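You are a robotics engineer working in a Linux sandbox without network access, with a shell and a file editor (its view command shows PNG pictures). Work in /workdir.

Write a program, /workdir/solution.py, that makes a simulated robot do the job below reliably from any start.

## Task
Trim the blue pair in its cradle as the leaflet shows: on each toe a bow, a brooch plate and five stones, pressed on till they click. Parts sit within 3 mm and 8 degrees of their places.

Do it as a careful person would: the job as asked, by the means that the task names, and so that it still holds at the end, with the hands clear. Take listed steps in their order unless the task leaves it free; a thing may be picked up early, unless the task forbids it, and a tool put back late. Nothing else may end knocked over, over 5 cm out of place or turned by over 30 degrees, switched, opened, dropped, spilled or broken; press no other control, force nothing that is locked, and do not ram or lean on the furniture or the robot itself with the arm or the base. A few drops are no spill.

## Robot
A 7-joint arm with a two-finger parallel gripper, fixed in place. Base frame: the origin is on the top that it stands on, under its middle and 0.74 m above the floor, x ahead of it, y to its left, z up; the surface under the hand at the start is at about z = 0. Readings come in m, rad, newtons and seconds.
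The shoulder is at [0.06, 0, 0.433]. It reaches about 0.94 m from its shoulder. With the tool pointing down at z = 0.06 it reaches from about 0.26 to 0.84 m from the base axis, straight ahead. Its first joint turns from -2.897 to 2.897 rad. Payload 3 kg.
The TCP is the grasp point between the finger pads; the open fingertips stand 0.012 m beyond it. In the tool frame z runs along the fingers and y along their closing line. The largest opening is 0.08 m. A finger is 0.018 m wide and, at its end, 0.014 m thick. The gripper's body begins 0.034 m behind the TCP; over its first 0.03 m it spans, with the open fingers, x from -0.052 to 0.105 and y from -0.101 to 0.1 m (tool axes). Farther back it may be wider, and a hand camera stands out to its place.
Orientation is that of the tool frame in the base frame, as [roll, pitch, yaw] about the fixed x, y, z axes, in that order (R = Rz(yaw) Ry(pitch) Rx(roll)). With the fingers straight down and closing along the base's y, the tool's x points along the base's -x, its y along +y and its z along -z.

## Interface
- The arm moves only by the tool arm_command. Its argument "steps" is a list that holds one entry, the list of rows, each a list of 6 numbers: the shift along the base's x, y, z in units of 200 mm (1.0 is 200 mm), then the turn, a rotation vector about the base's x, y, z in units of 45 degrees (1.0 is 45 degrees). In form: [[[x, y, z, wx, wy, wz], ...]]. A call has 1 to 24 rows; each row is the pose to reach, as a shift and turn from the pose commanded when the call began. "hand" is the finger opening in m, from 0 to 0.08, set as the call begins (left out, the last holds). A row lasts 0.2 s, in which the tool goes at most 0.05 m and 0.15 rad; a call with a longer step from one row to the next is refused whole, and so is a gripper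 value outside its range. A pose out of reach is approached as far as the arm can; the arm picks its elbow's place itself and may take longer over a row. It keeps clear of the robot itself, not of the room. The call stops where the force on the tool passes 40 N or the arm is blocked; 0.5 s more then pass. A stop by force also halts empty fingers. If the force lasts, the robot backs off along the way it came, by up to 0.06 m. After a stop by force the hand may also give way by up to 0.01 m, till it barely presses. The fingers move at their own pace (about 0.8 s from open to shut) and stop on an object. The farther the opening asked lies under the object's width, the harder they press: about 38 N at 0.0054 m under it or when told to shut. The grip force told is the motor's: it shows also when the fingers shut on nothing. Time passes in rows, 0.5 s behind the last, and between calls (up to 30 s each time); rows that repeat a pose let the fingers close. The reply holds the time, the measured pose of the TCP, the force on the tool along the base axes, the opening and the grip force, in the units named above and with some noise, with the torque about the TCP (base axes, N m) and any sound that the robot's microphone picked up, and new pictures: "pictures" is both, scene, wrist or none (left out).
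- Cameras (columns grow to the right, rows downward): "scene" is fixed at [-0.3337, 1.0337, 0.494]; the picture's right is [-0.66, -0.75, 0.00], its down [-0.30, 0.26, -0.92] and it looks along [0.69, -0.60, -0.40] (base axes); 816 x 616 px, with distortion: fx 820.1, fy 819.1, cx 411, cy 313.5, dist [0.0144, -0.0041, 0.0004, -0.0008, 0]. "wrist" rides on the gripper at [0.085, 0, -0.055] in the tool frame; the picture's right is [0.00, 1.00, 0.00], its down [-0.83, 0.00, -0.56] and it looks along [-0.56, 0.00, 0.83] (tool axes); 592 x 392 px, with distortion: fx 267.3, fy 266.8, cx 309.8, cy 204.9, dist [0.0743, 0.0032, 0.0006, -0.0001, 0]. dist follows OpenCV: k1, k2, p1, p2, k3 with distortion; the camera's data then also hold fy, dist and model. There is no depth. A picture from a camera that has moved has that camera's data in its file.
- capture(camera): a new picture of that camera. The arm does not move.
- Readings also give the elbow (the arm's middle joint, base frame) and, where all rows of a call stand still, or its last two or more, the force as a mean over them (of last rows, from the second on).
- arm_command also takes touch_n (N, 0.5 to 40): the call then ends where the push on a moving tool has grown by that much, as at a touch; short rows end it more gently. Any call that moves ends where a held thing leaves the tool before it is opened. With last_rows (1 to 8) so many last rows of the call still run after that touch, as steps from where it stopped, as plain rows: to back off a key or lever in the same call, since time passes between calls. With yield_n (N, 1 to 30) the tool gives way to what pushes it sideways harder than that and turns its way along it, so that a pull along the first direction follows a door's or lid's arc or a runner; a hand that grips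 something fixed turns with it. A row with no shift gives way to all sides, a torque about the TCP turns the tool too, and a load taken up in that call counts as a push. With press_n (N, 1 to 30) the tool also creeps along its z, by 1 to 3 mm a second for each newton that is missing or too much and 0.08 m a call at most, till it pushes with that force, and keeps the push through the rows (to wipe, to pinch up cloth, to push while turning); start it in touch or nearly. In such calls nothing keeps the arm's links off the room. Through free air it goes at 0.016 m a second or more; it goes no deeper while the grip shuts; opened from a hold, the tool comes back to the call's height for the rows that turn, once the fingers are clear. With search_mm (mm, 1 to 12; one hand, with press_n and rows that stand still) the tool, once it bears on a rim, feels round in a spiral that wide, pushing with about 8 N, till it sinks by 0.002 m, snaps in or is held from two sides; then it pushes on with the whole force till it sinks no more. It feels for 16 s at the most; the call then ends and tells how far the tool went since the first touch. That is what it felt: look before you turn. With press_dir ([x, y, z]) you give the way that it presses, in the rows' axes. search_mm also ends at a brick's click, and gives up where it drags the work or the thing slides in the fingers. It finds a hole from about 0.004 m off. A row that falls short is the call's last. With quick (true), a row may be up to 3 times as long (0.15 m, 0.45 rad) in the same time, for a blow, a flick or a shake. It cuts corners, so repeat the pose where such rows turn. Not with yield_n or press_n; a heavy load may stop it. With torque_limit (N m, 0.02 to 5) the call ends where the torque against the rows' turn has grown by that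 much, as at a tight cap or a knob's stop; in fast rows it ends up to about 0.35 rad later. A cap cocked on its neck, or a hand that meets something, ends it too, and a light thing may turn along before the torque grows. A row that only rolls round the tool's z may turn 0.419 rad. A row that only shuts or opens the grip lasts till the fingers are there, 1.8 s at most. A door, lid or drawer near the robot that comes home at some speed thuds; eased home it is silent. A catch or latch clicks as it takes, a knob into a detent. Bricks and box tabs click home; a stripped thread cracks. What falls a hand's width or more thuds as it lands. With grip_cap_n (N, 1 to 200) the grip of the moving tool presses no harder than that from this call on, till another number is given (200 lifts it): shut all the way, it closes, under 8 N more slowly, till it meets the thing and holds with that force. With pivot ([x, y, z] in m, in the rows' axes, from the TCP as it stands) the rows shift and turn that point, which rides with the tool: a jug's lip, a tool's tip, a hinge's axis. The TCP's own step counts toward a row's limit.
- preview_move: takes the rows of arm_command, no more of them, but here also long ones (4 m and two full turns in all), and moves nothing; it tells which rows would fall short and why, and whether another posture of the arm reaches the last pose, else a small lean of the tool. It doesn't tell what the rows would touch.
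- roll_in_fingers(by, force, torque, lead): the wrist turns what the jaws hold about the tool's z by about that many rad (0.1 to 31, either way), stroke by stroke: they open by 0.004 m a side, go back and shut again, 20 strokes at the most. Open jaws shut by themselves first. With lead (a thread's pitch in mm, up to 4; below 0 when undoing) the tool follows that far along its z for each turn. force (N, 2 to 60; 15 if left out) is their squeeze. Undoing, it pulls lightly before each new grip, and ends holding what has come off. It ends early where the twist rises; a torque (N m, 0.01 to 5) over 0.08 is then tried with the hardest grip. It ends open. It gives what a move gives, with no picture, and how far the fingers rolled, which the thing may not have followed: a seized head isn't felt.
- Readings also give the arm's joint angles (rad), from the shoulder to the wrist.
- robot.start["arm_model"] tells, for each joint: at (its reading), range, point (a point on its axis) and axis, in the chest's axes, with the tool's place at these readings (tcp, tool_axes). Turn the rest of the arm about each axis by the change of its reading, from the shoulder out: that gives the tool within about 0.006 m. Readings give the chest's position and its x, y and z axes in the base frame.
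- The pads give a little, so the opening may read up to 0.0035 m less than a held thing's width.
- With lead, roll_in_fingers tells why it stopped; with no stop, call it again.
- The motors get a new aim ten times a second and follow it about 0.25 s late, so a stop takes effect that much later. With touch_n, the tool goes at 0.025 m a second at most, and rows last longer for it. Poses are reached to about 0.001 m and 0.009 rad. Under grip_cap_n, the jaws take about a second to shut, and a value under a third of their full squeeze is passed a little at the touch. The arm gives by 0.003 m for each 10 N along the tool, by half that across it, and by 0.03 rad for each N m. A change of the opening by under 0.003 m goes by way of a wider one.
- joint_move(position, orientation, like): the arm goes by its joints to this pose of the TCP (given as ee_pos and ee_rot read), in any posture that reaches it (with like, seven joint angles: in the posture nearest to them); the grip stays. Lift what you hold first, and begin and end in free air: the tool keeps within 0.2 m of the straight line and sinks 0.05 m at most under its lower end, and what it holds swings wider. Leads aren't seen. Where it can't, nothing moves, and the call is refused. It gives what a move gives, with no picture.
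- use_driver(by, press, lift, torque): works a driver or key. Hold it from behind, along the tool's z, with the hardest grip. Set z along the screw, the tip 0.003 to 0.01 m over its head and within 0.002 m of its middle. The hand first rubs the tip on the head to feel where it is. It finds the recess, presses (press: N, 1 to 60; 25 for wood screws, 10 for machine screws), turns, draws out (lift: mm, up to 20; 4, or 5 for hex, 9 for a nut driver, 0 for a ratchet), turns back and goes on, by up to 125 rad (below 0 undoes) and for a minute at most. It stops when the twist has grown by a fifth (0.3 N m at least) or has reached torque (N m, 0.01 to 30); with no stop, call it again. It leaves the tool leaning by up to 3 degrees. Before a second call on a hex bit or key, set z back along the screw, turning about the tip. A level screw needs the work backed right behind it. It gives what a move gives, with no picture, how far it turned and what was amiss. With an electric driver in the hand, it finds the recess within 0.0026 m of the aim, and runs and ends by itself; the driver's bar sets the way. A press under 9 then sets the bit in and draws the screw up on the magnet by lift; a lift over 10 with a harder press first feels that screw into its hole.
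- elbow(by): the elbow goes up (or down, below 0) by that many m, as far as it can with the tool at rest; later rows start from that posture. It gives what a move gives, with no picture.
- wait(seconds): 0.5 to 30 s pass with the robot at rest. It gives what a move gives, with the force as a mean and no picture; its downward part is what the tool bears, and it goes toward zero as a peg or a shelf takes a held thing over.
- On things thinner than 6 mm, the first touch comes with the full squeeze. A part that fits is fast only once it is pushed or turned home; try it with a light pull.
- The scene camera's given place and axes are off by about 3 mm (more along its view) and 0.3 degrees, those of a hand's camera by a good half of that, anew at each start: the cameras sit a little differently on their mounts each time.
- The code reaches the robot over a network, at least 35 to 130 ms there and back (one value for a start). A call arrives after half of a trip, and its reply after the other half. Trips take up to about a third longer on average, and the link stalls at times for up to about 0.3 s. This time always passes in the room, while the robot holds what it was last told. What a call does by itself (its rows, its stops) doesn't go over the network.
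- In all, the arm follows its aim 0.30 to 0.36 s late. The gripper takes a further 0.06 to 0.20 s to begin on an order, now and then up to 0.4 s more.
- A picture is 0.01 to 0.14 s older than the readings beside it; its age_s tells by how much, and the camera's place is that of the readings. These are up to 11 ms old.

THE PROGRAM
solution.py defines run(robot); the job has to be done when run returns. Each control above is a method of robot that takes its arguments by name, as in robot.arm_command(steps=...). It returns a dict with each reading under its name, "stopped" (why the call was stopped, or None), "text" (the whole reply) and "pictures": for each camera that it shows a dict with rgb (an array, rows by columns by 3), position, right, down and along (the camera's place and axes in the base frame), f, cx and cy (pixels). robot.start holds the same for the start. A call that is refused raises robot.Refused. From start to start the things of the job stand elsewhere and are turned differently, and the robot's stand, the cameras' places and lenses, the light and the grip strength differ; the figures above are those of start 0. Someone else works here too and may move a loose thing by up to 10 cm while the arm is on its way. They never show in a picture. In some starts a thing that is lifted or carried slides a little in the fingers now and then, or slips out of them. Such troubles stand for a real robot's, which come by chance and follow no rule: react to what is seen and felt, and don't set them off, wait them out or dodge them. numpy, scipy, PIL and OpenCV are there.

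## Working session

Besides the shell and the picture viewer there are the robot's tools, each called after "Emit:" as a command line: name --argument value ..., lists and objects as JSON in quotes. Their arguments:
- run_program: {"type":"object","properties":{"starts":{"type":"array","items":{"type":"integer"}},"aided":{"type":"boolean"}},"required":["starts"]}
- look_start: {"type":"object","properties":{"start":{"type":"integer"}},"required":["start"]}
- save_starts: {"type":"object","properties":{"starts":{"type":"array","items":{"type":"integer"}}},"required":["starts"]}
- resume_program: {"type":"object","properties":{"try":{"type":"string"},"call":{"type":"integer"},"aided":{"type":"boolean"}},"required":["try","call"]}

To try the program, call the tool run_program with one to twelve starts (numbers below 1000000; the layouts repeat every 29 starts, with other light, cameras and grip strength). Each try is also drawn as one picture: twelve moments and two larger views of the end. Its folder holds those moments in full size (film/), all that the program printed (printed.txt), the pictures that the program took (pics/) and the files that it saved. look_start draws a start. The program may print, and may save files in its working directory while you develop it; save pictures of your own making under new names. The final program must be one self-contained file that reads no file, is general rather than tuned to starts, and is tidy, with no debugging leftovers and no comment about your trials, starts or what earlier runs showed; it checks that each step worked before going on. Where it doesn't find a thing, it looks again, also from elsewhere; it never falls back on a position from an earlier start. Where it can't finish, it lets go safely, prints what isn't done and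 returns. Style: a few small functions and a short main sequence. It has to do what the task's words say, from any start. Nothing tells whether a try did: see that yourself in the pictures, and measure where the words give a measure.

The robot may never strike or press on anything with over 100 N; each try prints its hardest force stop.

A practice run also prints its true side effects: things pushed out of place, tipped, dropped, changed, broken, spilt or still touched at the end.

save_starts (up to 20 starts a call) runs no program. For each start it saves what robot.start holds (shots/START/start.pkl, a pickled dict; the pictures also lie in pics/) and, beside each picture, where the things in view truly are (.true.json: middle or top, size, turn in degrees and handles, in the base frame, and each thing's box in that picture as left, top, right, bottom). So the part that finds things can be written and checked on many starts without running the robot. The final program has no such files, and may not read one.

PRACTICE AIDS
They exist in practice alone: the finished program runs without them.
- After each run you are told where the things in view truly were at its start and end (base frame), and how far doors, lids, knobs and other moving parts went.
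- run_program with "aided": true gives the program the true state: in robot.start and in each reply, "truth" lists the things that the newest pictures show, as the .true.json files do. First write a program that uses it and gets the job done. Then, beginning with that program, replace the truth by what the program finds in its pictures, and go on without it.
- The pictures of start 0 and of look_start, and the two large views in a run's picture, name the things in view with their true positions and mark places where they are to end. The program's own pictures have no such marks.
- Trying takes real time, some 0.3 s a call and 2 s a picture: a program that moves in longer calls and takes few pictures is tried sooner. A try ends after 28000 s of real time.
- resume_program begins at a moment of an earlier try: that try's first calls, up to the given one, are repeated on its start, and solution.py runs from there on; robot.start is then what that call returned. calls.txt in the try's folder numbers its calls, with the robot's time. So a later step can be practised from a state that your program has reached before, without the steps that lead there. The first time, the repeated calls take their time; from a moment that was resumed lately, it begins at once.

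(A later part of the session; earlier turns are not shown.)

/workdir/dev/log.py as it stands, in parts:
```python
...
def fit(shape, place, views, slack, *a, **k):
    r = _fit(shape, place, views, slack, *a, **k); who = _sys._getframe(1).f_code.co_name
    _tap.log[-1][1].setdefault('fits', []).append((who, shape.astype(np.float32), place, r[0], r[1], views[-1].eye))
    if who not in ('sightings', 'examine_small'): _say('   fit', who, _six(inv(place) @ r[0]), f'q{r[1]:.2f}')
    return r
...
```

```bash
cd /workdir; for s in 59 67 86; do echo "=== $s"; grep -E "DROP|SETBACK|leaning_pose|locate|DONE|pick |FAILED" runs/030_start$s/out.txt | cut -c1-190; done
```

```text
=== 59
[22 66] explore DONE (81s)
[32 117] pick ([2.1, 1.2, 14.2, 30.0, -0.1, 0.0], 'w', 12.4, 'polar', [69.0, 334.0, 49.0, -39.0, -0.0, -0.0], 'grip', 21.9) 
[46 165] locate ('right shoe', [578.5, 20.7, 4.8, 173.1, -1.9, 3.1]) 
[52 175] pick ([85.8, 3.3, 32.0, -0.8, -0.1, 0.0], 'w', 49.9, 'polar', [4.0, 435.0, 66.0, 168.0, -2.0, 3.0], 'grip', 22.1) 
[65 194] do_step DONE 1 right shoe (5s)
[72 205] locate ('left shoe', [416.5, -157.8, 9.0, -166.4, 0.0, 0.0]) (2s)
[78 216] pick ([86.5, -3.3, 31.8, 0.8, 0.1, -0.0], 'w', 49.9, 'polar', [-33.0, 323.0, 66.0, 227.0, 0.0, -0.0], 'grip', 21.7) 
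[80 220] DROP left shoe [516.1, 110.5, 76.1, -176.0, 0.1, 0.1] 11 24
[82 223] SETBACK in seat the left shoe has slipped out
[99 282] locate ('left shoe', [513.2, 124.9, 17.1, 179.2, 2.1, -12.0]) (2s)
[106 295] pick ([85.9, -3.3, 32.2, 0.8, 0.0, -0.0], 'w', 49.5, 'polar', [19.0, 386.0, 71.0, 161.0, 2.0, -12.0], 'grip', 21.7) 
[130 339] SETBACK in seat the left shoe did not go into the cradle
[149 408] locate ('left shoe', [481.5, -70.1, 9.0, 88.6, 0.0, 0.0]) (2s)
[156 420] pick ([85.0, -3.3, 32.6, 0.8, 0.2, -0.0], 'w', 50.3, 'polar', [2.0, 429.0, 68.0, 87.0, 0.0, -0.0], 'grip', 21.1) 
[181 466] SETBACK in seat the left shoe did not go into the cradle
[214 561] locate ('left shoe', [480.9, -71.3, 9.0, 89.3, 0.0, 0.0]) 
[220 572] pick ([85.7, -3.3, 31.5, 0.8, 0.0, -0.0], 'w', 50.0, 'polar', [2.0, 427.0, 67.0, 88.0, -0.0, -0.0], 'grip', 21.9) 
[239 607] do_step DONE 2 right shoe (127s)
[243 615] locate ('bow', [229.8, 580.5, 21.0, -0.0, 0.0, 0.0]) 
[251 627] pick ([0.0, 0.1, 14.1, 90.0, 0.5, 0.0], 'w', 14.9, 'polar', [74.0, 605.0, 60.0, 16.0, 1.0, 0.0], 'grip', 21.6) 
[253 630] DROP bow [343.5, 455.5, 71.9, -2.0, 0.1, 0.4] 5 12
[255 633] SETBACK in seat the bow has slipped out
[269 685] locate ('bow', [351.1, 442.7, 9.0, 177.5, 0.0, 0.0]) 
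[279 700] pick ([0.0, -0.3, 15.5, -90.0, 15.2, 0.0], 'w', 15.1, 'polar', [57.0, 530.0, 49.0, 31.0, 15.0, 0.0], 'grip', 22.1) 
[286 712] do_step DONE 3 bow on the left shoe (41s)
[290 719] locate ('bow', [298.0, 580.0, 21.0, 179.9, 0.0, 0.0]) 
[297 730] pick ([-0.0, 0.6, 13.4, -90.0, 0.3, 0.0], 'w', 14.7, 'polar', [68.0, 627.0, 58.0, 22.0, 0.0, 0.0], 'grip', 22.4) 
[304 744] do_step DONE 4 bow on the right shoe (3s)
[308 751] locate ('brooch plate', [372.8, 579.6, 21.0, 0.3, 0.0, 0.0]) 
[314 762] pick ([-0.7, 0.0, 10.0, -0.0, 0.1, -0.0], 'w', 36.8, 'polar', [62.0, 659.0, 56.0, -62.0, 0.0, -0.0], 'grip', 21.9) 
[316 765] DROP brooch plate [405.0, 371.0, 113.3, 71.7, -0.4, -0.0] 10 14
[318 768] SETBACK in seat the brooch plate has slipped out
[338 831]    fit leaning_pose [3.3, -2.6, -0.8, 7.5, 1.1, 18.2] q0.27
[338 831]    fit leaning_pose [4.0, -1.6, -1.4, -2.2, -12.1, 3.0] q0.17
[338 831]    fit leaning_pose [1.4, -1.8, 1.4, 5.2, 36.3, 21.9] q0.26
[338 831]    fit leaning_pose [0.3, -0.6, 2.7, 1.1, 7.1, -10.4] q0.29
[338 831]    fit leaning_pose [1.3, 1.8, -1.1, 7.7, 1.0, -1.4] q0.15
[338 831]    fit leaning_pose [4.5, -4.0, -7.0, 4.5, 6.0, 19.8] q0.30
[338 831]    fit leaning_pose [4.9, -1.9, -1.4, 3.5, -19.6, 16.4] q0.22
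[338 831]    fit leaning_pose [1.5, -2.9, -6.3, 3.0, -5.4, -25.9] q0.17
[338 831]    fit leaning_pose [4.0, -6.7, -3.7, -1.1, 8.3, -9.8] q0.30
[338 831]    fit leaning_pose [3.8, 3.7, -7.2, 8.7, 3.9, -2.0] q0.19
[338 831]    fit leaning_pose [2.4, -3.2, -7.9, -1.3, 10.1, 20.9] q0.24
[338 831]    fit leaning_pose [10.7, -4.3, -6.8, 1.0, -16.4, 19.8] q0.26
[338 831]    fit leaning_pose [-1.3, 0.6, 1.2, 8.8, -18.1, -19.3] q0.16
[338 831]    fit leaning_pose [6.2, -12.1, -8.4, -4.9, 9.6, -6.9] q0.24
[338 831]    fit leaning_pose [-0.1, 2.6, -4.2, -4.7, -24.1, 22.7] q0.17
[338 831]    fit leaning_pose [5.6, -5.7, -15.3, 1.9, 10.0, 24.8] q0.22
[338 831]    fit leaning_pose [2.1, -0.9, -3.1, -5.1, -2.9, 21.7] q0.20
[338 831]    fit leaning_pose [-1.6, -1.1, -4.3, 7.3, -25.2, -10.6] q0.20
[338 831]    fit leaning_pose [4.6, -12.8, -9.0, 1.8, 6.9, -0.3] q0.25
[338 831]    fit leaning_pose [1.2, 3.3, -2.9, 0.6, 0.4, 18.6] q0.17
[338 831]    fit leaning_pose [1.7, -1.5, -5.6, -15.5, 18.8, 1.2] q0.29
[338 831]    fit leaning_pose [-0.6, 1.6, -2.6, -5.7, 0.0, 7.8] q0.23
[338 831]    fit leaning_pose [-1.3, -1.9, -6.8, 5.8, -19.9, -16.7] q0.23
[338 831]    fit leaning_pose [-0.4, 6.2, 3.0, 9.2, 16.5, 5.6] q0.24
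[338 831]    fit leaning_pose [-2.2, 1.0, 5.2, -8.0, 11.0, 0.4] q0.23
[338 831]    fit leaning_pose [3.0, 1.6, 1.2, 10.4, 19.6, 37.6] q0.29
[338 831]    fit leaning_pose [3.1, -2.0, -5.5, -7.7, 1.5, 1.0] q0.24
[338 831]    fit leaning_pose [0.6, 1.2, 1.5, 4.9, -31.9, -11.2] q0.22
[338 831]    fit leaning_pose [3.9, 0.4, -2.8, -3.3, 8.4, -14.4] q0.21
[338 831]    fit leaning_pose [1.5, 1.6, -3.0, -2.2, 4.8, -16.6] q0.20
[338 831]    fit leaning_pose [5.5, -0.9, -9.0, 1.9, 12.9, 14.6] q0.25
[338 831]    fit leaning_pose [9.3, -0.6, -5.2, 3.5, -16.6, 14.3] q0.24
[338 831]    fit leaning_pose [0.0, -0.3, -0.0, 5.8, -36.3, -12.2] q0.26
[338 831]    fit leaning_pose [5.9, -6.1, -8.4, 1.0, 14.5, -8.4] q0.24
[338 831]    fit leaning_pose [5.6, 3.6, -9.7, -0.4, 0.7, 19.1] q0.13
[338 831]    fit leaning_pose [8.1, -5.2, -18.1, 1.2, 13.0, 12.6] q0.25
[338 831]    fit leaning_pose [16.4, -5.4, -11.7, 2.4, -16.4, 14.0] q0.25
[338 831]    fit leaning_pose [-2.1, -4.9, -9.4, 6.3, -36.5, -13.0] q0.26
[338 831]    fit leaning_pose [7.0, -7.5, -8.7, 4.0, 17.0, 2.4] q0.22
[338 831]    fit leaning_pose [4.7, 4.6, -9.5, 3.1, -16.1, -7.2] q0.15
[338 831]    fit leaning_pose [-1.4, -3.0, 3.7, -2.0, -32.5, 21.6] q0.26
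[338 831]    fit leaning_pose [-2.9, -1.0, -0.5, -8.1, -0.4, -8.2] q0.16
[338 831]    fit leaning_pose [2.6, 0.1, 8.2, -7.6, -3.5, 26.6] q0.23
[338 831]    fit leaning_pose [-2.1, 0.8, 5.3, 7.2, -30.8, -3.6] q0.28
[338 831]    fit leaning_pose [-3.9, -1.7, 1.3, -10.7, -36.0, 43.9] q0.22
[338 831]    fit leaning_pose [-3.2, -8.0, -4.7, 0.3, -33.0, 18.5] q0.27
[338 831]    fit leaning_pose [-1.1, -4.9, -7.6, -8.4, -2.8, -13.4] q0.16
[338 831]    fit leaning_pose [-2.9, -4.1, 2.8, -6.8, -4.8, 27.0] q0.21
[338 831]    fit leaning_pose [-3.6, -9.1, 0.0, 3.8, -29.4, -2.2] q0.26
[338 831]    fit leaning_pose [-0.4, -1.4, 6.0, 5.5, -22.3, 16.7] q0.14
[338 831]    fit leaning_pose [-4.0, -0.2, 1.9, 8.3, -37.6, 15.2] q0.21
[338 831]    fit leaning_pose [-2.6, 2.9, 4.8, -8.1, -17.2, -5.1] q0.15
[338 831]    fit leaning_pose [-2.6, -2.8, 2.1, -0.1, -5.1, 23.1] q0.20
[338 831]    fit leaning_pose [-0.2, 3.9, 5.2, 0.2, -25.5, -2.8] q0.23
[338 831]    fit leaning_pose [-3.1, 0.3, -1.2, 10.1, -18.1, 3.9] q0.14
[338 831]    fit leaning_pose [0.3, 4.5, 5.9, -1.7, -10.7, 4.7] q0.13
[338 831]    fit leaning_pose [-2.5, 4.1, 4.6, -10.8, 1.8, -4.1] q0.14
[338 831]    fit leaning_pose [-3.9, -6.1, -2.5, -13.8, 6.0, 24.8] q0.20
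[338 831]    fit leaning_pose [-0.9, -3.5, -0.9, 2.8, -18.5, -4.3] q0.21
[338 831]    fit leaning_pose [1.5, 0.6, 12.8, -7.5, -22.4, 37.8] q0.15
[338 831]    fit leaning_pose [-1.6, -0.1, 0.9, 8.5, -19.0, -16.8] q0.21
[338 831]    fit leaning_pose [0.5, 0.7, 3.4, 9.8, -32.3, -17.7] q0.22
[338 831]    fit leaning_pose [4.6, 1.4, 5.3, 2.2, 6.4, -7.8] q0.16
[338 831]    fit leaning_pose [-4.4, -1.5, 0.7, 5.2, -19.1, -14.8] q0.18
[338 831]    fit leaning_pose [0.0, 0.3, 3.0, 2.7, -16.9, 14.2] q0.19
[338 831]    fit leaning_pose [0.8, 0.9, 1.5, 12.7, -12.6, -18.0] q0.16
[338 831]    fit leaning_pose [3.4, -2.5, -3.0, -4.4, -11.8, -10.8] q0.19
[338 831]    fit leaning_pose [2.3, -1.2, 4.1, 0.9, 0.5, -3.8] q0.20
[338 831]    fit leaning_pose [-3.1, -6.4, -2.2, 4.4, -12.5, -24.6] q0.19
[338 831]    fit leaning_pose [1.6, 0.8, 4.1, 7.9, -19.5, 5.2] q0.22
[338 831]    fit leaning_pose [-1.3, -0.7, -2.6, 19.1, -20.1, -20.9] q0.19
[338 831]    fit leaning_pose [3.8, -3.8, -3.1, -7.4, -5.2, 5.5] q0.17
[338 831]    fit leaning_pose [-3.4, -3.6, -0.1, 6.9, 2.2, -9.6] q0.21
[338 831]    fit leaning_pose [5.2, 6.9, 4.9, 19.0, -3.5, -17.5] q0.15
[338 831]    fit leaning_pose [0.7, 1.0, 2.1, 8.2, -8.1, -16.3] q0.21
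[338 831]    fit leaning_pose [-1.5, 2.3, -0.5, 19.6, -18.5, -23.4] q0.15
[338 831]    fit leaning_pose [0.6, 1.0, 4.9, 2.2, -19.8, 15.3] q0.18
[338 831]    fit leaning_pose [-0.4, -5.1, 2.5, -1.0, -16.6, -3.7] q0.17
[338 831]    fit leaning_pose [3.8, 2.6, 3.2, 13.3, 1.3, -10.6] q0.16
[338 831]    fit leaning_pose [-2.3, 1.8, -7.9, 7.2, -5.3, -15.4] q0.17
[338 831]    fit leaning_pose [-4.0, -1.2, 4.1, 3.1, 11.7, 26.3] q0.20
[338 831]    fit leaning_pose [-3.6, -1.8, 1.6, 2.7, -11.8, 20.7] q0.19
[338 831]    fit leaning_pose [1.3, -0.7, -7.5, 5.2, -9.6, 31.4] q0.10
[338 831]    fit leaning_pose [-3.4, 0.6, 2.9, -2.3, 11.0, -2.3] q0.21
[338 831]    fit leaning_pose [1.7, -1.6, 2.7, 1.8, -7.8, -14.8] q0.15
[338 831]    fit leaning_pose [-1.3, -2.8, -4.0, 1.6, 15.0, 21.9] q0.17
[338 831]    fit leaning_pose [0.3, -2.8, -4.1, 1.1, -16.0, 21.2] q0.19
[338 831]    fit leaning_pose [-0.6, 2.3, -17.3, 6.5, -2.2, 50.4] q0.13
[338 831]    fit leaning_pose [-1.3, -4.1, -3.2, -4.2, 11.5, -4.1] q0.20
[338 831]    fit leaning_pose [1.9, -3.2, 4.3, 7.6, 2.9, -17.1] q0.12
[338 831]    fit leaning_pose [4.0, -5.5, -7.4, 3.9, 16.1, -8.1] q0.17
[338 831]    fit leaning_pose [7.2, -4.9, -3.0, 4.3, -12.0, -17.8] q0.17
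[338 831]    fit leaning_pose [-1.9, -2.7, -16.5, 7.7, 24.7, 31.0] q0.17
[338 831]    fit leaning_pose [6.3, -9.6, -11.5, 8.0, 0.7, -2.5] q0.16
[338 831]    fit leaning_pose [4.7, -1.4, -8.8, 11.8, 12.7, 12.2] q0.16
[338 831]    fit leaning_pose [0.6, 1.2, 0.7, 0.1, 37.7, -1.8] q0.15
[338 831]    fit leaning_pose [2.6, -1.7, -0.6, -1.3, -4.7, -8.4] q0.14
[338 831]    fit leaning_pose [-5.1, 1.0, -6.9, -5.6, 5.3, -0.9] q0.10
[338 831]    fit leaning_pose [7.7, -10.1, -15.1, 3.5, -5.6, 5.7] q0.12
[338 831]    fit leaning_pose [2.3, 1.1, -2.6, 4.7, -0.9, -27.9] q0.16
[338 831] leaning_pose ('brooch plate', [457.8, 354.9, 41.7, 72.3, 21.4, 38.3], 43, 0.33) (5s)
[346 857]    fit leaning_pose [0.8, -3.3, 10.3, 1.2, 28.7, -0.5] q0.83
[346 857]    fit leaning_pose [-4.5, -3.2, 9.4, 1.1, -1.2, -1.1] q0.80
[346 857]    fit leaning_pose [1.5, -3.2, 2.3, 1.4, 27.3, 1.7] q0.39
[346 857]    fit leaning_pose [0.8, 2.4, 10.6, -14.4, 25.2, -34.1] q0.84
[346 857]    fit leaning_pose [0.8, -8.0, 7.4, 16.2, 24.1, 32.3] q0.85
[346 857]    fit leaning_pose [-0.2, -1.1, 0.3, 1.2, 28.7, -0.5] q0.83
[346 857]    fit leaning_pose [-0.4, -1.0, 0.2, 1.2, -1.2, -1.0] q0.82
[346 857]    fit leaning_pose [-4.3, -1.0, -5.7, 1.3, 27.5, 0.6] q0.42
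[346 857]    fit leaning_pose [-0.2, -0.8, 0.8, -14.3, 25.1, -34.1] q0.82
[346 857]    fit leaning_pose [-0.2, -1.1, -0.2, 16.2, 24.0, 32.4] q0.83
[346 857]    fit leaning_pose [-1.2, 1.1, -9.5, 1.3, 28.8, -0.5] q0.83
[346 857]    fit leaning_pose [3.8, 1.1, -8.9, 1.0, -1.2, -1.1] q0.81
[346 857]    fit leaning_pose [0.3, 1.2, 0.2, 1.4, 7.3, 1.1] q0.35
[346 857]    fit leaning_pose [-1.2, -3.9, -8.9, -14.2, 25.2, -33.8] q0.83
[346 857]    fit leaning_pose [-1.2, 5.7, -7.7, 16.2, 24.1, 32.3] q0.83
[346 857]    fit leaning_pose [-2.2, 3.3, -19.6, 1.2, 28.7, -0.8] q0.82
[346 857]    fit leaning_pose [7.9, 3.3, -18.0, 1.0, -1.2, -1.2] q0.82
[346 857]    fit leaning_pose [-5.2, 3.1, -7.2, -0.0, 5.6, 2.8] q0.36
[346 857]    fit leaning_pose [-2.2, -7.1, -18.8, -14.3, 25.3, -34.4] q0.85
[346 857]    fit leaning_pose [-2.2, 12.6, -15.2, 16.2, 24.1, 32.3] q0.83
[346 857]    fit leaning_pose [0.7, 0.8, 10.4, -4.1, 28.7, -0.7] q0.82
[346 857]    fit leaning_pose [-4.6, 0.8, 9.3, -3.5, -1.1, 1.5] q0.84
[346 857]    fit leaning_pose [1.4, 0.8, 2.3, -4.0, 27.2, -3.5] q0.42
[346 857]    fit leaning_pose [0.7, 5.8, 8.5, -18.4, 22.7, -33.0] q0.83
[346 857]    fit leaning_pose [0.7, -4.5, 9.4, 12.0, 26.6, 33.1] q0.84
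[346 857]    fit leaning_pose [-0.3, -1.0, 0.4, -4.0, 28.8, -0.6] q0.83
[346 857]    fit leaning_pose [-0.4, -1.1, 0.1, -3.5, -1.2, 1.5] q0.84
[346 857]    fit leaning_pose [-4.5, -0.9, -5.8, -4.5, 27.2, -2.1] q0.41
[346 857]    fit leaning_pose [-0.3, -0.7, 0.8, -18.4, 22.7, -33.1] q0.81
[346 857]    fit leaning_pose [-0.3, -1.1, -0.2, 11.9, 26.6, 33.1] q0.84
[346 857]    fit leaning_pose [-1.3, -2.9, -9.6, -4.0, 28.8, -0.5] q0.83
[346 857]    fit leaning_pose [3.7, -2.9, -9.0, -3.5, -1.2, 1.4] q0.82
[346 857]    fit leaning_pose [-0.1, -2.9, -0.2, -3.4, 7.5, -1.8] q0.32
[346 857]    fit leaning_pose [-1.3, -7.3, -6.9, -18.5, 22.8, -33.0] q0.82
[346 857]    fit leaning_pose [-1.3, 2.3, -9.7, 11.9, 26.7, 32.9] q0.86
[346 857]    fit leaning_pose [-2.3, -4.7, -19.7, -4.1, 28.9, -0.7] q0.83
[346 857]    fit leaning_pose [7.8, -4.7, -18.1, -3.5, -1.1, 1.5] q0.83
[346 857]    fit leaning_pose [-5.4, -4.5, -7.3, -2.8, 5.7, -2.1] q0.38
[346 857]    fit leaning_pose [-2.2, -13.9, -14.7, -18.6, 22.7, -33.1] q0.84
[346 857]    fit leaning_pose [-0.5, 3.9, -15.7, -1.6, 3.9, 29.5] q0.40
[346 857]    fit leaning_pose [-2.1, -1.6, 10.3, 1.3, 28.7, -0.3] q0.82
[346 857]    fit leaning_pose [-6.9, -1.6, 7.8, 1.1, -1.2, -1.1] q0.83
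[346 857]    fit leaning_pose [-1.3, -1.6, 3.1, 1.5, 24.7, 2.5] q0.40
[346 857]    fit leaning_pose [-2.1, 3.7, 9.7, -14.3, 25.2, -33.8] q0.85
[346 857]    fit leaning_pose [-2.1, -6.6, 8.2, 16.2, 24.0, 32.4] q0.84
[346 857]    fit leaning_pose [-0.2, -1.1, 0.3, 1.2, 28.7, -0.5] q0.83
[346 857]    fit leaning_pose [-0.4, -1.0, 0.2, 1.2, -1.2, -1.0] q0.82
[346 857]    fit leaning_pose [-4.3, -1.0, -5.7, 1.3, 27.5, 0.6] q0.42
[346 857]    fit leaning_pose [-0.2, -0.8, 0.8, -14.3, 25.1, -34.1] q0.82
[346 857]    fit leaning_pose [-0.2, -1.1, -0.2, 16.2, 24.0, 32.4] q0.83
[346 857]    fit leaning_pose [1.7, -0.5, -9.6, 1.3, 28.7, -0.5] q0.83
[346 857]    fit leaning_pose [6.3, -0.5, -7.5, 1.1, -1.2, -1.1] q0.83
[346 857]    fit leaning_pose [2.6, -0.5, -1.5, 1.0, 6.8, 1.3] q0.35
[346 857]    fit leaning_pose [1.7, -5.2, -8.0, -14.3, 25.3, -33.8] q0.84
[346 857]    fit leaning_pose [1.7, 4.3, -8.5, 16.1, 24.1, 32.3] q0.83
[346 857]    fit leaning_pose [3.5, 0.0, -19.6, 1.3, 28.7, -0.5] q0.81
[346 857]    fit leaning_pose [12.8, 0.1, -15.2, 1.2, -1.2, -1.0] q0.83
[346 857]    fit leaning_pose [-0.5, 0.1, -10.5, 0.9, 5.8, 1.5] q0.35
[346 857]    fit leaning_pose [3.5, -9.8, -17.1, -14.3, 25.2, -34.1] q0.83
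[346 857]    fit leaning_pose [3.5, 9.8, -16.8, 16.0, 24.3, 31.9] q0.85
[346 857]    fit leaning_pose [3.1, -3.3, 2.9, 1.1, 1.9, -6.1] q0.11
[346 857]    fit leaning_pose [1.2, -1.0, 1.6, -0.5, 10.3, -12.7] q0.12
[346 857]    fit leaning_pose [-4.5, 2.6, -0.8, 3.4, 5.9, -6.8] q0.15
[346 857]    fit leaning_pose [3.0, -1.2, 2.5, -2.2, 4.1, -30.6] q0.11
[346 857]    fit leaning_pose [-0.5, 4.8, -6.8, 12.4, 16.5, 10.4] q0.15
[346 857]    fit leaning_pose [5.3, -2.9, 5.5, -4.3, -0.7, 3.2] q0.19
[346 857]    fit leaning_pose [1.0, -2.2, 1.5, -3.4, 12.7, -19.3] q0.13
[346 857]    fit leaning_pose [-2.3, -0.4, -4.7, 1.6, 24.7, -4.0] q0.11
[346 857]    fit leaning_pose [5.2, 0.4, 6.1, -2.8, -4.3, -23.5] q0.19
[346 857]    fit leaning_pose [0.2, 3.4, -6.8, 4.4, 4.2, 17.3] q0.09
[346 857]    fit leaning_pose [2.1, 0.6, -5.0, -2.8, -1.1, -0.5] q0.19
[346 857]    fit leaning_pose [3.4, 0.6, 0.7, -3.5, -5.9, 1.5] q0.15
< truncated lines 207-1494 >
... q0.06
[214 625]    fit leaning_pose [-0.7, 5.1, -3.3, -6.9, -15.7, -3.5] q0.10
[214 625] leaning_pose ('bow', [553.9, 66.5, 52.9, 13.1, 2.2, 36.9], 37, 0.46) (7s)
[214 625] SETBACK in locate no bow was found
[235 703]    fit leaning_pose [-2.7, 3.9, -5.9, 0.3, 15.7, 1.6] q0.27
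[235 703]    fit leaning_pose [-3.7, -2.9, 0.2, -6.4, 25.5, -14.2] q0.27
[235 703]    fit leaning_pose [0.7, -0.0, 0.2, 3.4, -5.7, -3.4] q0.21
[235 703]    fit leaning_pose [-1.6, -0.8, -2.9, -1.1, 9.4, -8.8] q0.21
[235 703]    fit leaning_pose [-2.7, 8.4, -12.7, 1.8, -6.0, 9.1] q0.28
[235 703]    fit leaning_pose [-4.2, 3.5, -15.0, -0.8, 13.5, -1.6] q0.29
[235 703]    fit leaning_pose [-3.2, -0.2, -3.3, -5.5, 38.9, -15.5] q0.25
[235 703]    fit leaning_pose [-9.0, 3.9, -11.5, -1.7, 8.4, 3.4] q0.29
[235 703]    fit leaning_pose [-3.5, -0.9, -5.0, 1.5, -1.3, -4.5] q0.19
[235 703]    fit leaning_pose [-2.9, 1.3, -6.1, 0.9, 10.8, 3.8] q0.20
[235 703]    fit leaning_pose [-2.1, -0.4, -4.5, -2.9, 13.4, 7.9] q0.14
[235 703]    fit leaning_pose [-1.5, -0.5, -5.6, -2.0, 24.4, -3.7] q0.20
[235 703]    fit leaning_pose [-1.9, 0.9, -3.0, 4.3, -11.8, -3.6] q0.20
[235 703]    fit leaning_pose [-2.6, -3.7, -6.1, -7.2, 18.9, -0.8] q0.21
[235 703]    fit leaning_pose [-3.3, 6.6, -5.9, 0.3, 0.2, 7.5] q0.18
[235 703]    fit leaning_pose [-4.5, 0.6, -9.8, -4.0, 26.5, -2.7] q0.12
[235 703]    fit leaning_pose [-0.5, -0.6, -12.4, -2.6, 33.6, -2.9] q0.13
[235 703]    fit leaning_pose [0.5, 1.1, 0.2, -2.7, -20.1, 4.2] q0.15
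[235 703]    fit leaning_pose [-3.0, 0.5, -0.7, 5.7, -2.5, -11.5] q0.13
[235 703]    fit leaning_pose [-3.7, 2.7, -6.9, 1.1, 24.3, 2.0] q0.11
[235 703]    fit leaning_pose [0.8, -0.1, -6.0, 3.0, -13.5, 2.2] q0.26
[235 703]    fit leaning_pose [-0.1, -0.7, -4.2, -0.6, 10.1, -11.3] q0.27
[235 703]    fit leaning_pose [-0.3, 0.5, -3.2, 0.7, 6.0, 7.8] q0.25
[235 703]    fit leaning_pose [-1.4, -4.8, -7.3, 0.8, 16.8, 0.7] q0.19
[235 703]    fit leaning_pose [0.1, 1.0, -1.9, 5.5, -16.5, -2.8] q0.19
[235 703]    fit leaning_pose [0.9, -0.3, -4.8, 4.8, 0.6, 16.4] q0.19
[235 703]    fit leaning_pose [5.0, 0.1, -10.6, -3.1, 14.2, -14.8] q0.27
[235 703]    fit leaning_pose [0.5, 2.0, -0.7, 8.0, -25.0, -4.4] q0.17
[235 703]    fit leaning_pose [1.1, -1.5, 1.0, 5.0, -9.8, 0.2] q0.20
[235 703]    fit leaning_pose [1.7, 3.3, -6.3, 4.4, -13.2, -3.4] q0.20
[235 703]    fit leaning_pose [0.6, 2.1, -2.3, -4.1, -16.8, 25.3] q0.18
[235 703]    fit leaning_pose [-1.1, -1.3, -3.9, 12.0, 16.1, 3.8] q0.17
[235 703]    fit leaning_pose [2.9, 0.2, 2.5, -7.2, -11.1, 15.3] q0.18
[235 703]    fit leaning_pose [0.8, -1.9, -2.6, 3.5, -8.0, -6.0] q0.16
[235 703]    fit leaning_pose [0.0, 5.7, -6.7, -5.0, -9.9, 3.4] q0.14
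[235 703]    fit leaning_pose [1.7, 2.1, -5.9, -2.7, -35.4, 8.0] q0.18
[235 703]    fit leaning_pose [4.3, 0.6, -11.0, 6.1, 15.2, -3.1] q0.21
[235 703]    fit leaning_pose [-0.2, 0.5, -6.0, -6.3, -18.2, 14.9] q0.22
[235 703]    fit leaning_pose [2.2, -3.7, -11.5, 4.1, -14.9, -5.6] q0.18
[235 703]    fit leaning_pose [0.8, 3.9, -8.7, -3.7, -29.2, 16.5] q0.14
[235 703]    fit leaning_pose [-0.3, 3.3, -5.4, 2.8, -20.0, -3.4] q0.24
[235 703]    fit leaning_pose [-1.4, 4.1, -5.6, 5.8, 14.9, 11.1] q0.26
[235 703]    fit leaning_pose [-2.6, 3.2, -3.9, 2.6, 3.6, -2.2] q0.25
[235 703]    fit leaning_pose [-0.7, -1.9, -7.6, 5.5, -16.2, -22.5] q0.24
[235 703]    fit leaning_pose [-1.8, 2.6, -3.3, 0.5, 10.9, 3.1] q0.22
[235 703]    fit leaning_pose [-1.0, 1.6, -10.8, 0.1, -21.1, 2.4] q0.20
[235 703]    fit leaning_pose [-3.5, 0.3, -3.1, 2.9, 41.4, 11.9] q0.29
[235 703]    fit leaning_pose [-5.9, 1.2, -8.2, -0.6, -4.0, 1.8] q0.23
[235 703]    fit leaning_pose [-2.1, 2.5, 1.6, 1.7, 4.8, -5.0] q0.14
[235 703]    fit leaning_pose [-3.5, 2.7, -5.2, -1.2, 10.3, -4.6] q0.17
[235 703]    fit leaning_pose [1.1, 1.5, -0.2, 1.9, -40.1, -0.6] q0.15
[235 703]    fit leaning_pose [-0.1, 3.6, -10.1, 4.6, 43.1, 12.6] q0.33
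[235 703]    fit leaning_pose [1.1, 1.2, -0.6, 0.4, -15.5, 0.3] q0.16
[235 703]    fit leaning_pose [-0.5, 0.3, -4.8, 0.3, -6.9, -0.6] q0.17
[235 703]    fit leaning_pose [-2.6, 0.0, -2.5, -1.1, -13.2, -1.1] q0.14
[235 703]    fit leaning_pose [-1.4, -1.7, -1.1, 3.6, 9.8, 17.7] q0.14
[235 703]    fit leaning_pose [2.9, -0.9, -16.3, 9.3, 41.0, 18.5] q0.21
[235 703]    fit leaning_pose [-0.9, -2.7, -2.9, -7.0, -20.3, 6.1] q0.16
[235 703]    fit leaning_pose [-1.2, -2.3, -4.0, 1.0, 2.3, 2.3] q0.14
[235 703]    fit leaning_pose [-3.7, -0.7, 0.2, -0.0, 6.4, -2.8] q0.15
[235 703]    fit leaning_pose [1.6, -7.3, -9.5, -0.1, -5.9, -0.1] q0.16
[235 703]    fit leaning_pose [2.5, -4.6, -2.2, 4.6, 8.9, 6.8] q0.11
[235 703]    fit leaning_pose [-2.9, -8.3, -19.2, -13.1, -38.1, 8.6] q0.31
[235 703]    fit leaning_pose [1.2, -11.6, -6.7, -0.3, 1.9, 2.1] q0.10
[235 703]    fit leaning_pose [1.9, -1.7, -10.6, -1.2, -5.9, 9.1] q0.12
[235 703]    fit leaning_pose [0.3, -6.5, -11.0, -0.5, 3.3, -10.0] q0.09
[235 703]    fit leaning_pose [3.4, -6.1, 7.0, 13.3, 49.7, 11.4] q0.24
[235 703]    fit leaning_pose [-2.7, -10.7, -5.4, -0.9, 31.0, 4.4] q0.10
[235 703]    fit leaning_pose [-0.1, -16.1, -10.8, -1.4, 0.3, -0.5] q0.09
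[235 703]    fit leaning_pose [0.6, -3.2, -19.3, -0.8, -2.9, 18.4] q0.10
[235 703]    fit leaning_pose [-0.7, -7.5, -12.3, 0.3, 3.0, 1.7] q0.08
[235 703]    fit leaning_pose [10.7, -17.0, -16.5, 0.9, 63.0, 1.0] q0.27
[235 703]    fit leaning_pose [-2.4, -4.4, -5.8, 2.6, 8.8, -6.7] q0.07
[235 703]    fit leaning_pose [0.4, -4.8, -1.9, 2.4, -2.7, 3.9] q0.03
[235 703]    fit leaning_pose [-1.0, -3.0, -15.4, 0.6, 11.4, 13.2] q0.06
[235 703]    fit leaning_pose [2.0, -6.8, -8.9, 3.6, 14.7, -14.4] q0.05
[235 703]    fit leaning_pose [6.6, -10.0, -2.0, 5.1, 52.5, 3.9] q0.19
[235 703]    fit leaning_pose [1.9, -2.6, 1.2, 0.3, 4.7, 1.4] q0.04
[235 703]    fit leaning_pose [4.5, -7.2, -10.9, -2.1, -14.8, -6.0] q0.08
[235 703]    fit leaning_pose [-1.0, -2.6, -11.0, 1.1, -4.2, -3.0] q0.07
[235 703]    fit leaning_pose [-4.6, 1.3, -2.0, -8.7, -13.3, 3.7] q0.14
[235 703]    fit leaning_pose [-0.3, -2.2, -4.1, -2.4, -4.0, -6.7] q0.06
[235 703]    fit leaning_pose [-3.3, 2.1, 0.4, -25.2, -33.0, 29.1] q0.47
[235 703]    fit leaning_pose [4.6, -1.0, 0.2, 13.8, -21.0, -12.8] q0.23
[235 703]    fit leaning_pose [-6.4, 1.0, -3.6, 0.1, 4.4, 7.7] q0.15
[235 703]    fit leaning_pose [-3.7, 3.8, -1.6, 5.3, -47.0, 4.9] q0.19
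[235 703]    fit leaning_pose [-1.2, -1.6, -16.1, -2.1, -3.8, -4.1] q0.03
[235 703]    fit leaning_pose [-5.7, 4.0, -0.6, 8.7, -32.5, 11.7] q0.61
[235 703]    fit leaning_pose [1.2, -0.3, 2.7, 15.5, -48.1, -13.1] q0.38
[235 703]    fit leaning_pose [-0.2, -5.3, 0.9, 12.2, 1.6, -11.1] q0.19
[235 703]    fit leaning_pose [-5.5, 4.5, -4.3, 7.6, -45.7, 1.0] q0.14
[235 703]    fit leaning_pose [-2.3, -1.7, -18.0, 1.2, -2.0, -28.3] q0.14
[235 703]    fit leaning_pose [-17.7, 6.5, -5.0, 8.2, -32.4, 11.9] q0.61
[235 703]    fit leaning_pose [-6.0, -3.4, -4.1, 17.2, -53.2, -13.5] q0.41
[235 703]    fit leaning_pose [-3.5, -4.9, -3.3, 13.5, 0.8, -11.6] q0.19
[235 703]    fit leaning_pose [-8.9, 5.3, -8.5, -1.7, -46.5, 10.1] q0.15
[235 703]    fit leaning_pose [2.2, -0.3, 2.2, -1.3, 1.4, 6.2] q0.10
[235 703]    fit leaning_pose [-28.4, 5.8, -9.8, 8.3, -32.1, 11.9] q0.61
[235 703]    fit leaning_pose [-1.4, -2.5, -1.2, 2.0, -32.8, 6.3] q0.13
[235 703]    fit leaning_pose [-7.8, -4.9, -9.1, 13.2, 9.9, -16.0] q0.20
[235 703] leaning_pose ('bow', [289.9, -364.6, 17.5, 44.1, -62.0, 1.2], 62, 0.62) (7s)
[235 703] locate ('bow', [289.9, -364.6, 17.5, 44.1, -62.0, 1.2]) (9s)
[241 718] SETBACK in pick the fingers met something above the bow
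[261 788]    fit leaning_pose [0.1, -1.5, -5.3, -2.9, 17.3, -11.2] q0.24
[261 788]    fit leaning_pose [1.0, -1.2, -3.1, -7.1, 11.0, -14.1] q0.29
[261 788]    fit leaning_pose [1.4, 1.2, -3.1, 1.2, 2.9, -1.7] q0.21
[261 788]    fit leaning_pose [0.9, -3.8, -1.9, 4.3, 11.4, -2.2] q0.25
[261 788]    fit leaning_pose [-1.0, 1.0, -2.5, 2.6, 29.0, 0.6] q0.23
[261 788]    fit leaning_pose [-0.2, 0.5, -5.8, 9.1, -22.7, 0.6] q0.17
[261 788]    fit leaning_pose [-2.0, -0.5, -0.2, 6.8, 12.6, -2.2] q0.21
[261 788]    fit leaning_pose [-0.7, -2.1, 0.9, 0.5, 4.4, 9.1] q0.20
[261 788]    fit leaning_pose [1.3, 1.2, 1.6, 1.6, -3.5, 4.4] q0.20
[261 788]    fit leaning_pose [2.1, 5.0, -10.4, -0.8, -1.5, 6.3] q0.21
[261 788]    fit leaning_pose [0.7, 1.6, -6.6, 6.4, -22.2, -4.6] q0.21
[261 788]    fit leaning_pose [-1.1, 1.4, -2.4, 0.9, 19.4, -5.9] q0.22
[261 788]    fit leaning_pose [-5.8, 1.7, -8.1, 7.2, -5.5, -2.1] q0.24
[261 788]    fit leaning_pose [2.0, -0.8, -1.7, 1.9, -3.7, 6.5] q0.20
[261 788]    fit leaning_pose [-1.2, 6.8, -7.3, 3.7, -8.2, 10.1] q0.19
[261 788]    fit leaning_pose [3.4, 1.4, -5.1, -8.1, -36.9, 9.5] q0.20
[261 788]    fit leaning_pose [5.2, 0.2, -9.9, 0.5, 19.4, -6.3] q0.25
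[261 788]    fit leaning_pose [-3.1, -0.2, -10.1, 7.6, -12.1, -5.0] q0.20
[261 788]    fit leaning_pose [4.3, -4.8, -8.3, 2.8, -27.4, -7.4] q0.22
[261 788]    fit leaning_pose [0.8, 10.1, -15.1, 1.0, -16.6, 11.0] q0.21
[261 788]    fit leaning_pose [-1.4, 0.5, -5.1, 1.5, -8.6, -1.7] q0.25
[261 788]    fit leaning_pose [-3.6, 1.4, -2.7, -1.0, 25.5, 8.3] q0.31
[261 788]    fit leaning_pose [-2.5, 0.5, -3.1, 2.3, 8.2, -2.2] q0.29
[261 788]    fit leaning_pose [-4.4, -1.8, -2.5, -0.8, 23.7, -0.3] q0.18
[261 788]    fit leaning_pose [-0.8, 2.8, -4.2, -7.1, -17.2, 27.6] q0.27
[261 788]    fit leaning_pose [-5.3, -0.7, -14.0, 0.6, 26.5, 1.2] q0.29
[261 788]    fit leaning_pose [-3.2, -1.0, -5.0, -1.5, 41.3, 7.2] q0.34
[261 788]    fit leaning_pose [-9.0, -1.2, -10.8, 2.3, 6.5, -2.3] q0.30
[261 788]    fit leaning_pose [-2.8, -4.8, -12.1, 1.5, -15.6, -8.3] q0.26
[261 788]    fit leaning_pose [-4.7, 5.9, -12.0, 8.4, 14.4, 27.9] q0.29
[261 788]    fit leaning_pose [-4.2, 0.3, -2.2, 4.9, 23.2, 3.7] q0.14
[261 788]    fit leaning_pose [-0.3, 2.4, -12.8, 0.7, 39.1, 7.9] q0.24
[261 788]    fit leaning_pose [-1.1, -0.3, -0.7, 6.8, -8.1, -5.7] q0.21
[261 788]    fit leaning_pose [-2.4, -2.7, -2.0, 1.8, -9.2, -7.7] q0.17
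[261 788]    fit leaning_pose [-4.4, 1.3, -3.6, 3.3, 16.0, 1.4] q0.17
[261 788]    fit leaning_pose [-2.2, -1.4, 3.5, -1.7, 3.2, 18.1] q0.12
[261 788]    fit leaning_pose [-2.8, 2.6, -4.4, 17.9, 20.7, 22.6] q0.16
[261 788]    fit leaning_pose [-2.4, -1.7, -1.1, -5.0, -20.9, 5.1] q0.15
[261 788]    fit leaning_pose [-2.6, 1.0, 0.6, 2.5, 13.5, 2.7] q0.15
[261 788]    fit leaning_pose [-1.6, 4.0, -4.8, 0.8, -31.0, 5.8] q0.13
[261 788]    fit leaning_pose [0.9, -0.1, -1.4, 2.6, -26.9, -3.3] q0.22
[261 788]    fit leaning_pose [-3.5, -1.2, -0.8, 10.9, 20.1, 18.7] q0.26
[261 788]    fit leaning_pose [1.1, 0.3, -0.5, 2.0, -1.1, -1.8] q0.21
[261 788]    fit leaning_pose [-1.2, -4.4, -5.2, -0.7, -5.7, -6.7] q0.21
[261 788]    fit leaning_pose [-1.1, 0.8, -2.4, -0.4, 15.3, 1.3] q0.19
[261 788]    fit leaning_pose [-2.0, -1.7, -13.6, 1.5, 4.1, 6.1] q0.20
[261 788]    fit leaning_pose [0.2, -1.7, -8.4, 6.3, 27.6, 14.2] q0.29
[261 788]    fit leaning_pose [-3.4, -4.2, -4.9, 3.9, -8.0, -3.8] q0.20
[261 788]    fit leaning_pose [-1.3, -4.6, -10.3, -0.4, -4.9, -2.4] q0.21
[261 788]    fit leaning_pose [-1.9, -0.8, -2.0, -1.6, -13.3, 6.1] q0.19
[261 788]    fit leaning_pose [-0.1, -3.0, -0.6, 4.1, -5.6, -1.5] q0.15
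[261 788]    fit leaning_pose [1.7, -0.1, -11.0, -2.1, 43.0, 7.1] q0.27
[261 788]    fit leaning_pose [-3.4, -1.5, -7.2, -4.0, -11.4, 3.8] q0.19
[261 788]    fit leaning_pose [-1.1, -5.9, -7.7, -0.0, -5.3, 1.6] q0.19
[261 788]    fit leaning_pose [-2.8, 1.7, -4.3, 2.8, -25.1, -7.1] q0.19
[261 788]    fit leaning_pose [-2.9, 0.0, 3.7, -4.3, 2.3, 17.6] q0.18
[261 788]    fit leaning_pose [1.0, 0.1, -9.8, 7.4, 34.4, 14.8] q0.18
[261 788]    fit leaning_pose [0.4, 1.0, 2.5, -7.7, -0.8, 0.3] q0.16
[261 788]    fit leaning_pose [0.4, 1.2, 2.7, 4.3, -7.1, 3.0] q0.13
[261 788]    fit leaning_pose [-2.8, 3.8, -6.5, 1.3, 7.5, -6.9] q0.12
[261 788]    fit leaning_pose [-2.5, 1.9, -3.0, 9.5, 7.7, 2.4] q0.13
[261 788]    fit leaning_pose [1.7, 1.3, -0.7, -0.3, -8.5, 15.8] q0.17
[261 788]    fit leaning_pose [-0.9, -2.6, -0.3, 12.3, -23.9, -16.2] q0.27
[261 788]    fit leaning_pose [-3.0, 7.3, -8.3, 2.0, 2.2, -27.7] q0.22
[261 788]    fit leaning_pose [-1.7, 11.0, -4.6, -17.1, -49.1, 10.3] q0.25
[261 788]    fit leaning_pose [-3.5, 4.1, -6.5, -1.1, -4.3, 16.8] q0.13
[261 788]    fit leaning_pose [2.3, 4.2, -7.2, 2.1, 1.4, 24.8] q0.16
[261 788]    fit leaning_pose [1.0, -1.1, 0.5, -19.0, -4.9, 11.4] q0.18
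[261 788]    fit leaning_pose [-2.4, 1.0, -2.2, -5.0, 6.2, 6.3] q0.16
[261 788]    fit leaning_pose [3.4, 8.4, -3.6, -10.5, -19.8, 2.5] q0.18
[261 788]    fit leaning_pose [-5.9, 6.6, -12.1, -3.7, -12.0, 15.5] q0.12
[261 788]    fit leaning_pose [1.7, 0.7, -3.8, -0.7, -6.4, 9.2] q0.11
[261 788]    fit leaning_pose [-4.4, -0.9, -2.7, -21.7, -24.4, 2.6] q0.24
[261 788]    fit leaning_pose [-2.1, -0.7, -1.2, -4.3, -0.8, -2.3] q0.07
[261 788]    fit leaning_pose [-1.2, 12.6, -3.5, -27.7, -53.6, 20.8] q0.39
[261 788]    fit leaning_pose [-1.0, 3.3, -3.2, 4.2, -16.9, 4.0] q0.08
[261 788]    fit leaning_pose [1.7, -2.8, -0.9, 0.0, -8.7, 7.6] q0.11
[261 788]    fit leaning_pose [-6.4, 4.9, -4.9, -31.8, -12.4, 13.3] q0.19
[261 788]    fit leaning_pose [-2.3, 3.3, -3.2, -2.3, 13.1, 4.3] q0.11
[261 788]    fit leaning_pose [-2.7, 14.5, -6.7, -10.7, -20.9, 5.7] q0.21
[261 788]    fit leaning_pose [-1.9, 3.4, -4.9, 7.5, 8.8, 6.9] q0.15
[261 788]    fit leaning_pose [1.9, 3.3, -8.6, 8.8, -21.7, -3.7] q0.13
[261 788]    fit leaning_pose [-1.2, -0.9, -2.7, 10.2, -11.1, -10.2] q0.22
[261 788]    fit leaning_pose [-1.9, 2.2, -5.5, -1.3, 18.9, -9.2] q0.13
[261 788]    fit leaning_pose [-1.0, 8.3, -4.4, -22.7, -53.4, 16.3] q0.34
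[261 788]    fit leaning_pose [-2.3, 7.8, -13.0, 7.0, 5.4, 6.0] q0.14
[261 788]    fit leaning_pose [4.4, 12.1, -11.2, 7.9, -8.8, 1.4] q0.12
[261 788]    fit leaning_pose [-4.0, 5.9, -6.5, 1.2, 12.9, 9.8] q0.14
[261 788]    fit leaning_pose [-0.2, 3.6, -12.1, 6.1, -7.9, -19.9] q0.11
[261 788]    fit leaning_pose [8.8, -11.8, 8.9, -3.5, -44.5, -6.7] q0.21
[261 788]    fit leaning_pose [3.3, -9.9, 12.4, 0.2, 15.0, -7.1] q0.17
[261 788]    fit leaning_pose [-3.1, -7.7, 13.3, -0.1, -10.7, -9.2] q0.18
[261 788]    fit leaning_pose [-2.5, 0.4, -4.0, -7.7, -4.4, 13.2] q0.12
[261 788]    fit leaning_pose [-0.7, 1.9, -10.2, 2.5, -10.5, -0.5] q0.10
[261 788]    fit leaning_pose [5.8, -19.1, 10.2, 3.8, -9.2, -2.3] q0.14
[261 788]    fit leaning_pose [2.8, -6.9, 8.4, -2.6, 25.7, -15.5] q0.18
[261 788]    fit leaning_pose [-1.4, -6.6, 10.6, -2.0, -8.5, -12.3] q0.17
[261 788]    fit leaning_pose [4.9, -2.9, 4.1, 2.8, -4.0, 0.8] q0.12
[261 788]    fit leaning_pose [-1.0, 1.9, -13.5, 2.8, -15.6, 1.1] q0.11
[261 788]    fit leaning_pose [4.9, -11.9, 4.5, -2.2, -9.1, 3.9] q0.16
[261 788] leaning_pose ('bow', [262.7, -355.3, -1.8, 50.1, -66.7, -4.5], 67, 0.82) (6s)
[261 788] locate ('bow', [262.7, -355.3, -1.8, 50.1, -66.7, -4.5]) (9s)
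[261 788] SETBACK in pick the hand finds no room to grip the bow
```

```bash
cd /workdir; sed -i "s/if who not in ('sightings', 'examine_small')/if who not in ('sightings', 'examine_small', 'leaning_pose', '<listcomp>', '<genexpr>')/" dev/log.py; for s in 69 79; do echo "=== $s"; grep -v " fit " runs/030_start$s/out.txt | grep -E "DROP|SETBACK|leaning_pose|locate|pick |FAILED" | tail -9 | cut -c1-150; done; for s in 59 67; do echo "=== $s"; grep -v " fit " runs/030_start$s/out.txt | grep -E "DROP|SETBACK|leaning_pose|locate|DONE|pick |FAILED" | tail -24 | cut -c1-150; done
```

```text
=== 69
[291 768] leaning_pose ('brooch plate', [376.2, 388.6, 18.2, 41.5, -19.8, 0.2], 20, 0.62) (7s)
[291 768] locate ('brooch plate', [376.2, 388.6, 18.2, 41.5, -19.8, 0.2]) (9s)
[296 785] SETBACK in pick the fingers met something above the brooch plate
[316 853] leaning_pose ('brooch plate', [376.0, 388.5, 18.7, 41.0, -20.1, 1.2], 20, 0.63) (5s)
[316 853] locate ('brooch plate', [376.0, 388.5, 18.7, 41.0, -20.1, 1.2]) (7s)
[321 865] SETBACK in pick the fingers met something above the brooch plate
[342 938] leaning_pose ('brooch plate', [376.1, 388.4, 18.7, 40.7, -20.0, 0.9], 20, 0.64) (6s)
[342 938] locate ('brooch plate', [376.1, 388.4, 18.7, 40.7, -20.0, 0.9]) (8s)
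[347 951] SETBACK in pick the fingers met something above the brooch plate
=== 79
[328 875] leaning_pose ('brooch plate', [231.1, 264.5, 21.4, 90.8, -3.0, -31.1], 31, 0.69) (6s)
[328 875] locate ('brooch plate', [231.1, 264.5, 21.4, 90.8, -3.0, -31.1]) (9s)
[333 887] SETBACK in pick the fingers met something above the brooch plate
[355 960] leaning_pose ('brooch plate', [230.8, 264.7, 21.0, -1.0, -30.2, 3.5], 30, 0.71) (6s)
[355 960] locate ('brooch plate', [230.8, 264.7, 21.0, -1.0, -30.2, 3.5]) (8s)
[360 972] SETBACK in pick the fingers met something above the brooch plate
[382 1044] leaning_pose ('brooch plate', [230.8, 264.7, 21.6, 90.7, -2.5, -31.4], 32, 0.74) (6s)
[382 1044] locate ('brooch plate', [230.8, 264.7, 21.6, 90.7, -2.5, -31.4]) (9s)
[388 1058] SETBACK in pick the fingers met something above the brooch plate
=== 59
[318 768] SETBACK in seat the brooch plate has slipped out
[338 831] leaning_pose ('brooch plate', [457.8, 354.9, 41.7, 72.3, 21.4, 38.3], 43, 0.33) (5s)
[346 857] leaning_pose ('brooch plate', [413.5, 404.2, 21.3, 84.9, 28.7, -0.6], 29, 0.83) (5s)
[346 857] locate ('brooch plate', [413.5, 404.2, 21.3, 84.9, 28.7, -0.6]) (14s)
[353 874] pick ([0.2, 0.0, 9.7, -0.0, 0.2, 0.0], 'w', 36.8, 'polar', [49.0, 542.0, 56.0, 36.0, 29.0, -1.0], 'grip', 22.0) 
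[371 902] do_step DONE 5 brooch plate on the left shoe (56s)
[375 910] locate ('brooch plate', [447.0, 579.9, 21.0, 0.3, 0.0, 0.0]) 
[383 923] pick ([-1.0, -0.0, 10.3, 0.0, -0.1, 0.0], 'w', 37.0, 'polar', [56.0, 696.0, 55.0, -56.0, -0.0, -0.0], 'grip', 21.6) 
[385 927] DROP brooch plate [406.6, 244.0, 109.3, 79.7, 0.1, 0.2] 12 15
[387 930] SETBACK in seat the brooch plate has slipped out
[408 994] leaning_pose ('brooch plate', [416.4, 277.9, 43.6, 18.5, -7.6, -10.2], 13, 0.27) (5s)
[417 1021] leaning_pose ('brooch plate', [446.6, 352.0, 40.7, 89.5, 15.3, 16.7], 22, 0.38) (6s)
[417 1021] SETBACK in locate no brooch plate was found
[438 1094] leaning_pose ('brooch plate', [454.5, 194.9, 32.3, 17.4, -37.4, -23.3], 43, 0.27) (6s)
[447 1122] leaning_pose ('brooch plate', [451.8, 355.0, 38.3, 86.1, 17.2, 27.9], 32, 0.41) (6s)
[447 1122] SETBACK in locate no brooch plate was found
[482 1225] leaning_pose ('brooch plate', [450.8, 354.0, 40.3, 86.4, 16.6, 29.9], 34, 0.46) (6s)
[482 1225] SETBACK in locate no brooch plate was found
[502 1300] leaning_pose ('brooch plate', [441.1, 207.5, 40.5, 44.7, 15.8, 12.6], 20, 0.41) (4s)
[511 1326] leaning_pose ('brooch plate', [541.2, 267.2, 22.1, 95.3, -8.0, -1.1], 8, 0.27) (5s)
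[511 1326] SETBACK in locate no brooch plate was found
[531 1400] leaning_pose ('brooch plate', [447.0, 352.9, 39.9, 87.4, 16.6, 16.9], 24, 0.38) (4s)
[540 1426] leaning_pose ('brooch plate', [541.7, 267.7, 21.1, 92.8, -3.6, -0.6], 4, 0.3) (5s)
[540 1426] SETBACK in locate no brooch plate was found
=== 67
[22 68] explore DONE (77s)
[32 118] pick ([-0.3, -1.2, 24.7, 75.0, 8.0, 0.0], 'w', 15.9, 'polar', [18.0, 397.0, 59.0, 57.0, 8.0, -0.0], 'grip', 31.2) 
[46 158] locate ('left shoe', [275.1, -42.3, 9.0, -0.2, 0.0, 0.0]) 
[52 168] pick ([86.0, -3.3, 31.9, 0.8, -0.1, -0.0], 'w', 49.4, 'polar', [-9.0, 304.0, 66.0, 9.0, -0.0, -0.0], 'grip', 30.4) 
[65 193] do_step DONE 1 left shoe (5s)
[73 202] locate ('right shoe', [312.0, 50.6, 9.0, -0.0, 0.0, 0.0]) (2s)
[80 214] pick ([85.5, 3.3, 31.9, -0.8, 0.0, -0.0], 'w', 49.6, 'polar', [9.0, 341.0, 66.0, -10.0, 0.0, -0.0], 'grip', 30.1) 
[82 217] DROP right shoe [339.6, 194.4, 161.9, -0.1, 0.0, -0.1] 7 15
[84 220] SETBACK in seat the right shoe has slipped out
[100 278] SETBACK in locate no right shoe was found
[133 366] SETBACK in locate no right shoe was found
[164 451] SETBACK in locate no right shoe was found
[196 535] SETBACK in locate no right shoe was found
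[233 637] SETBACK in locate no right shoe was found
```

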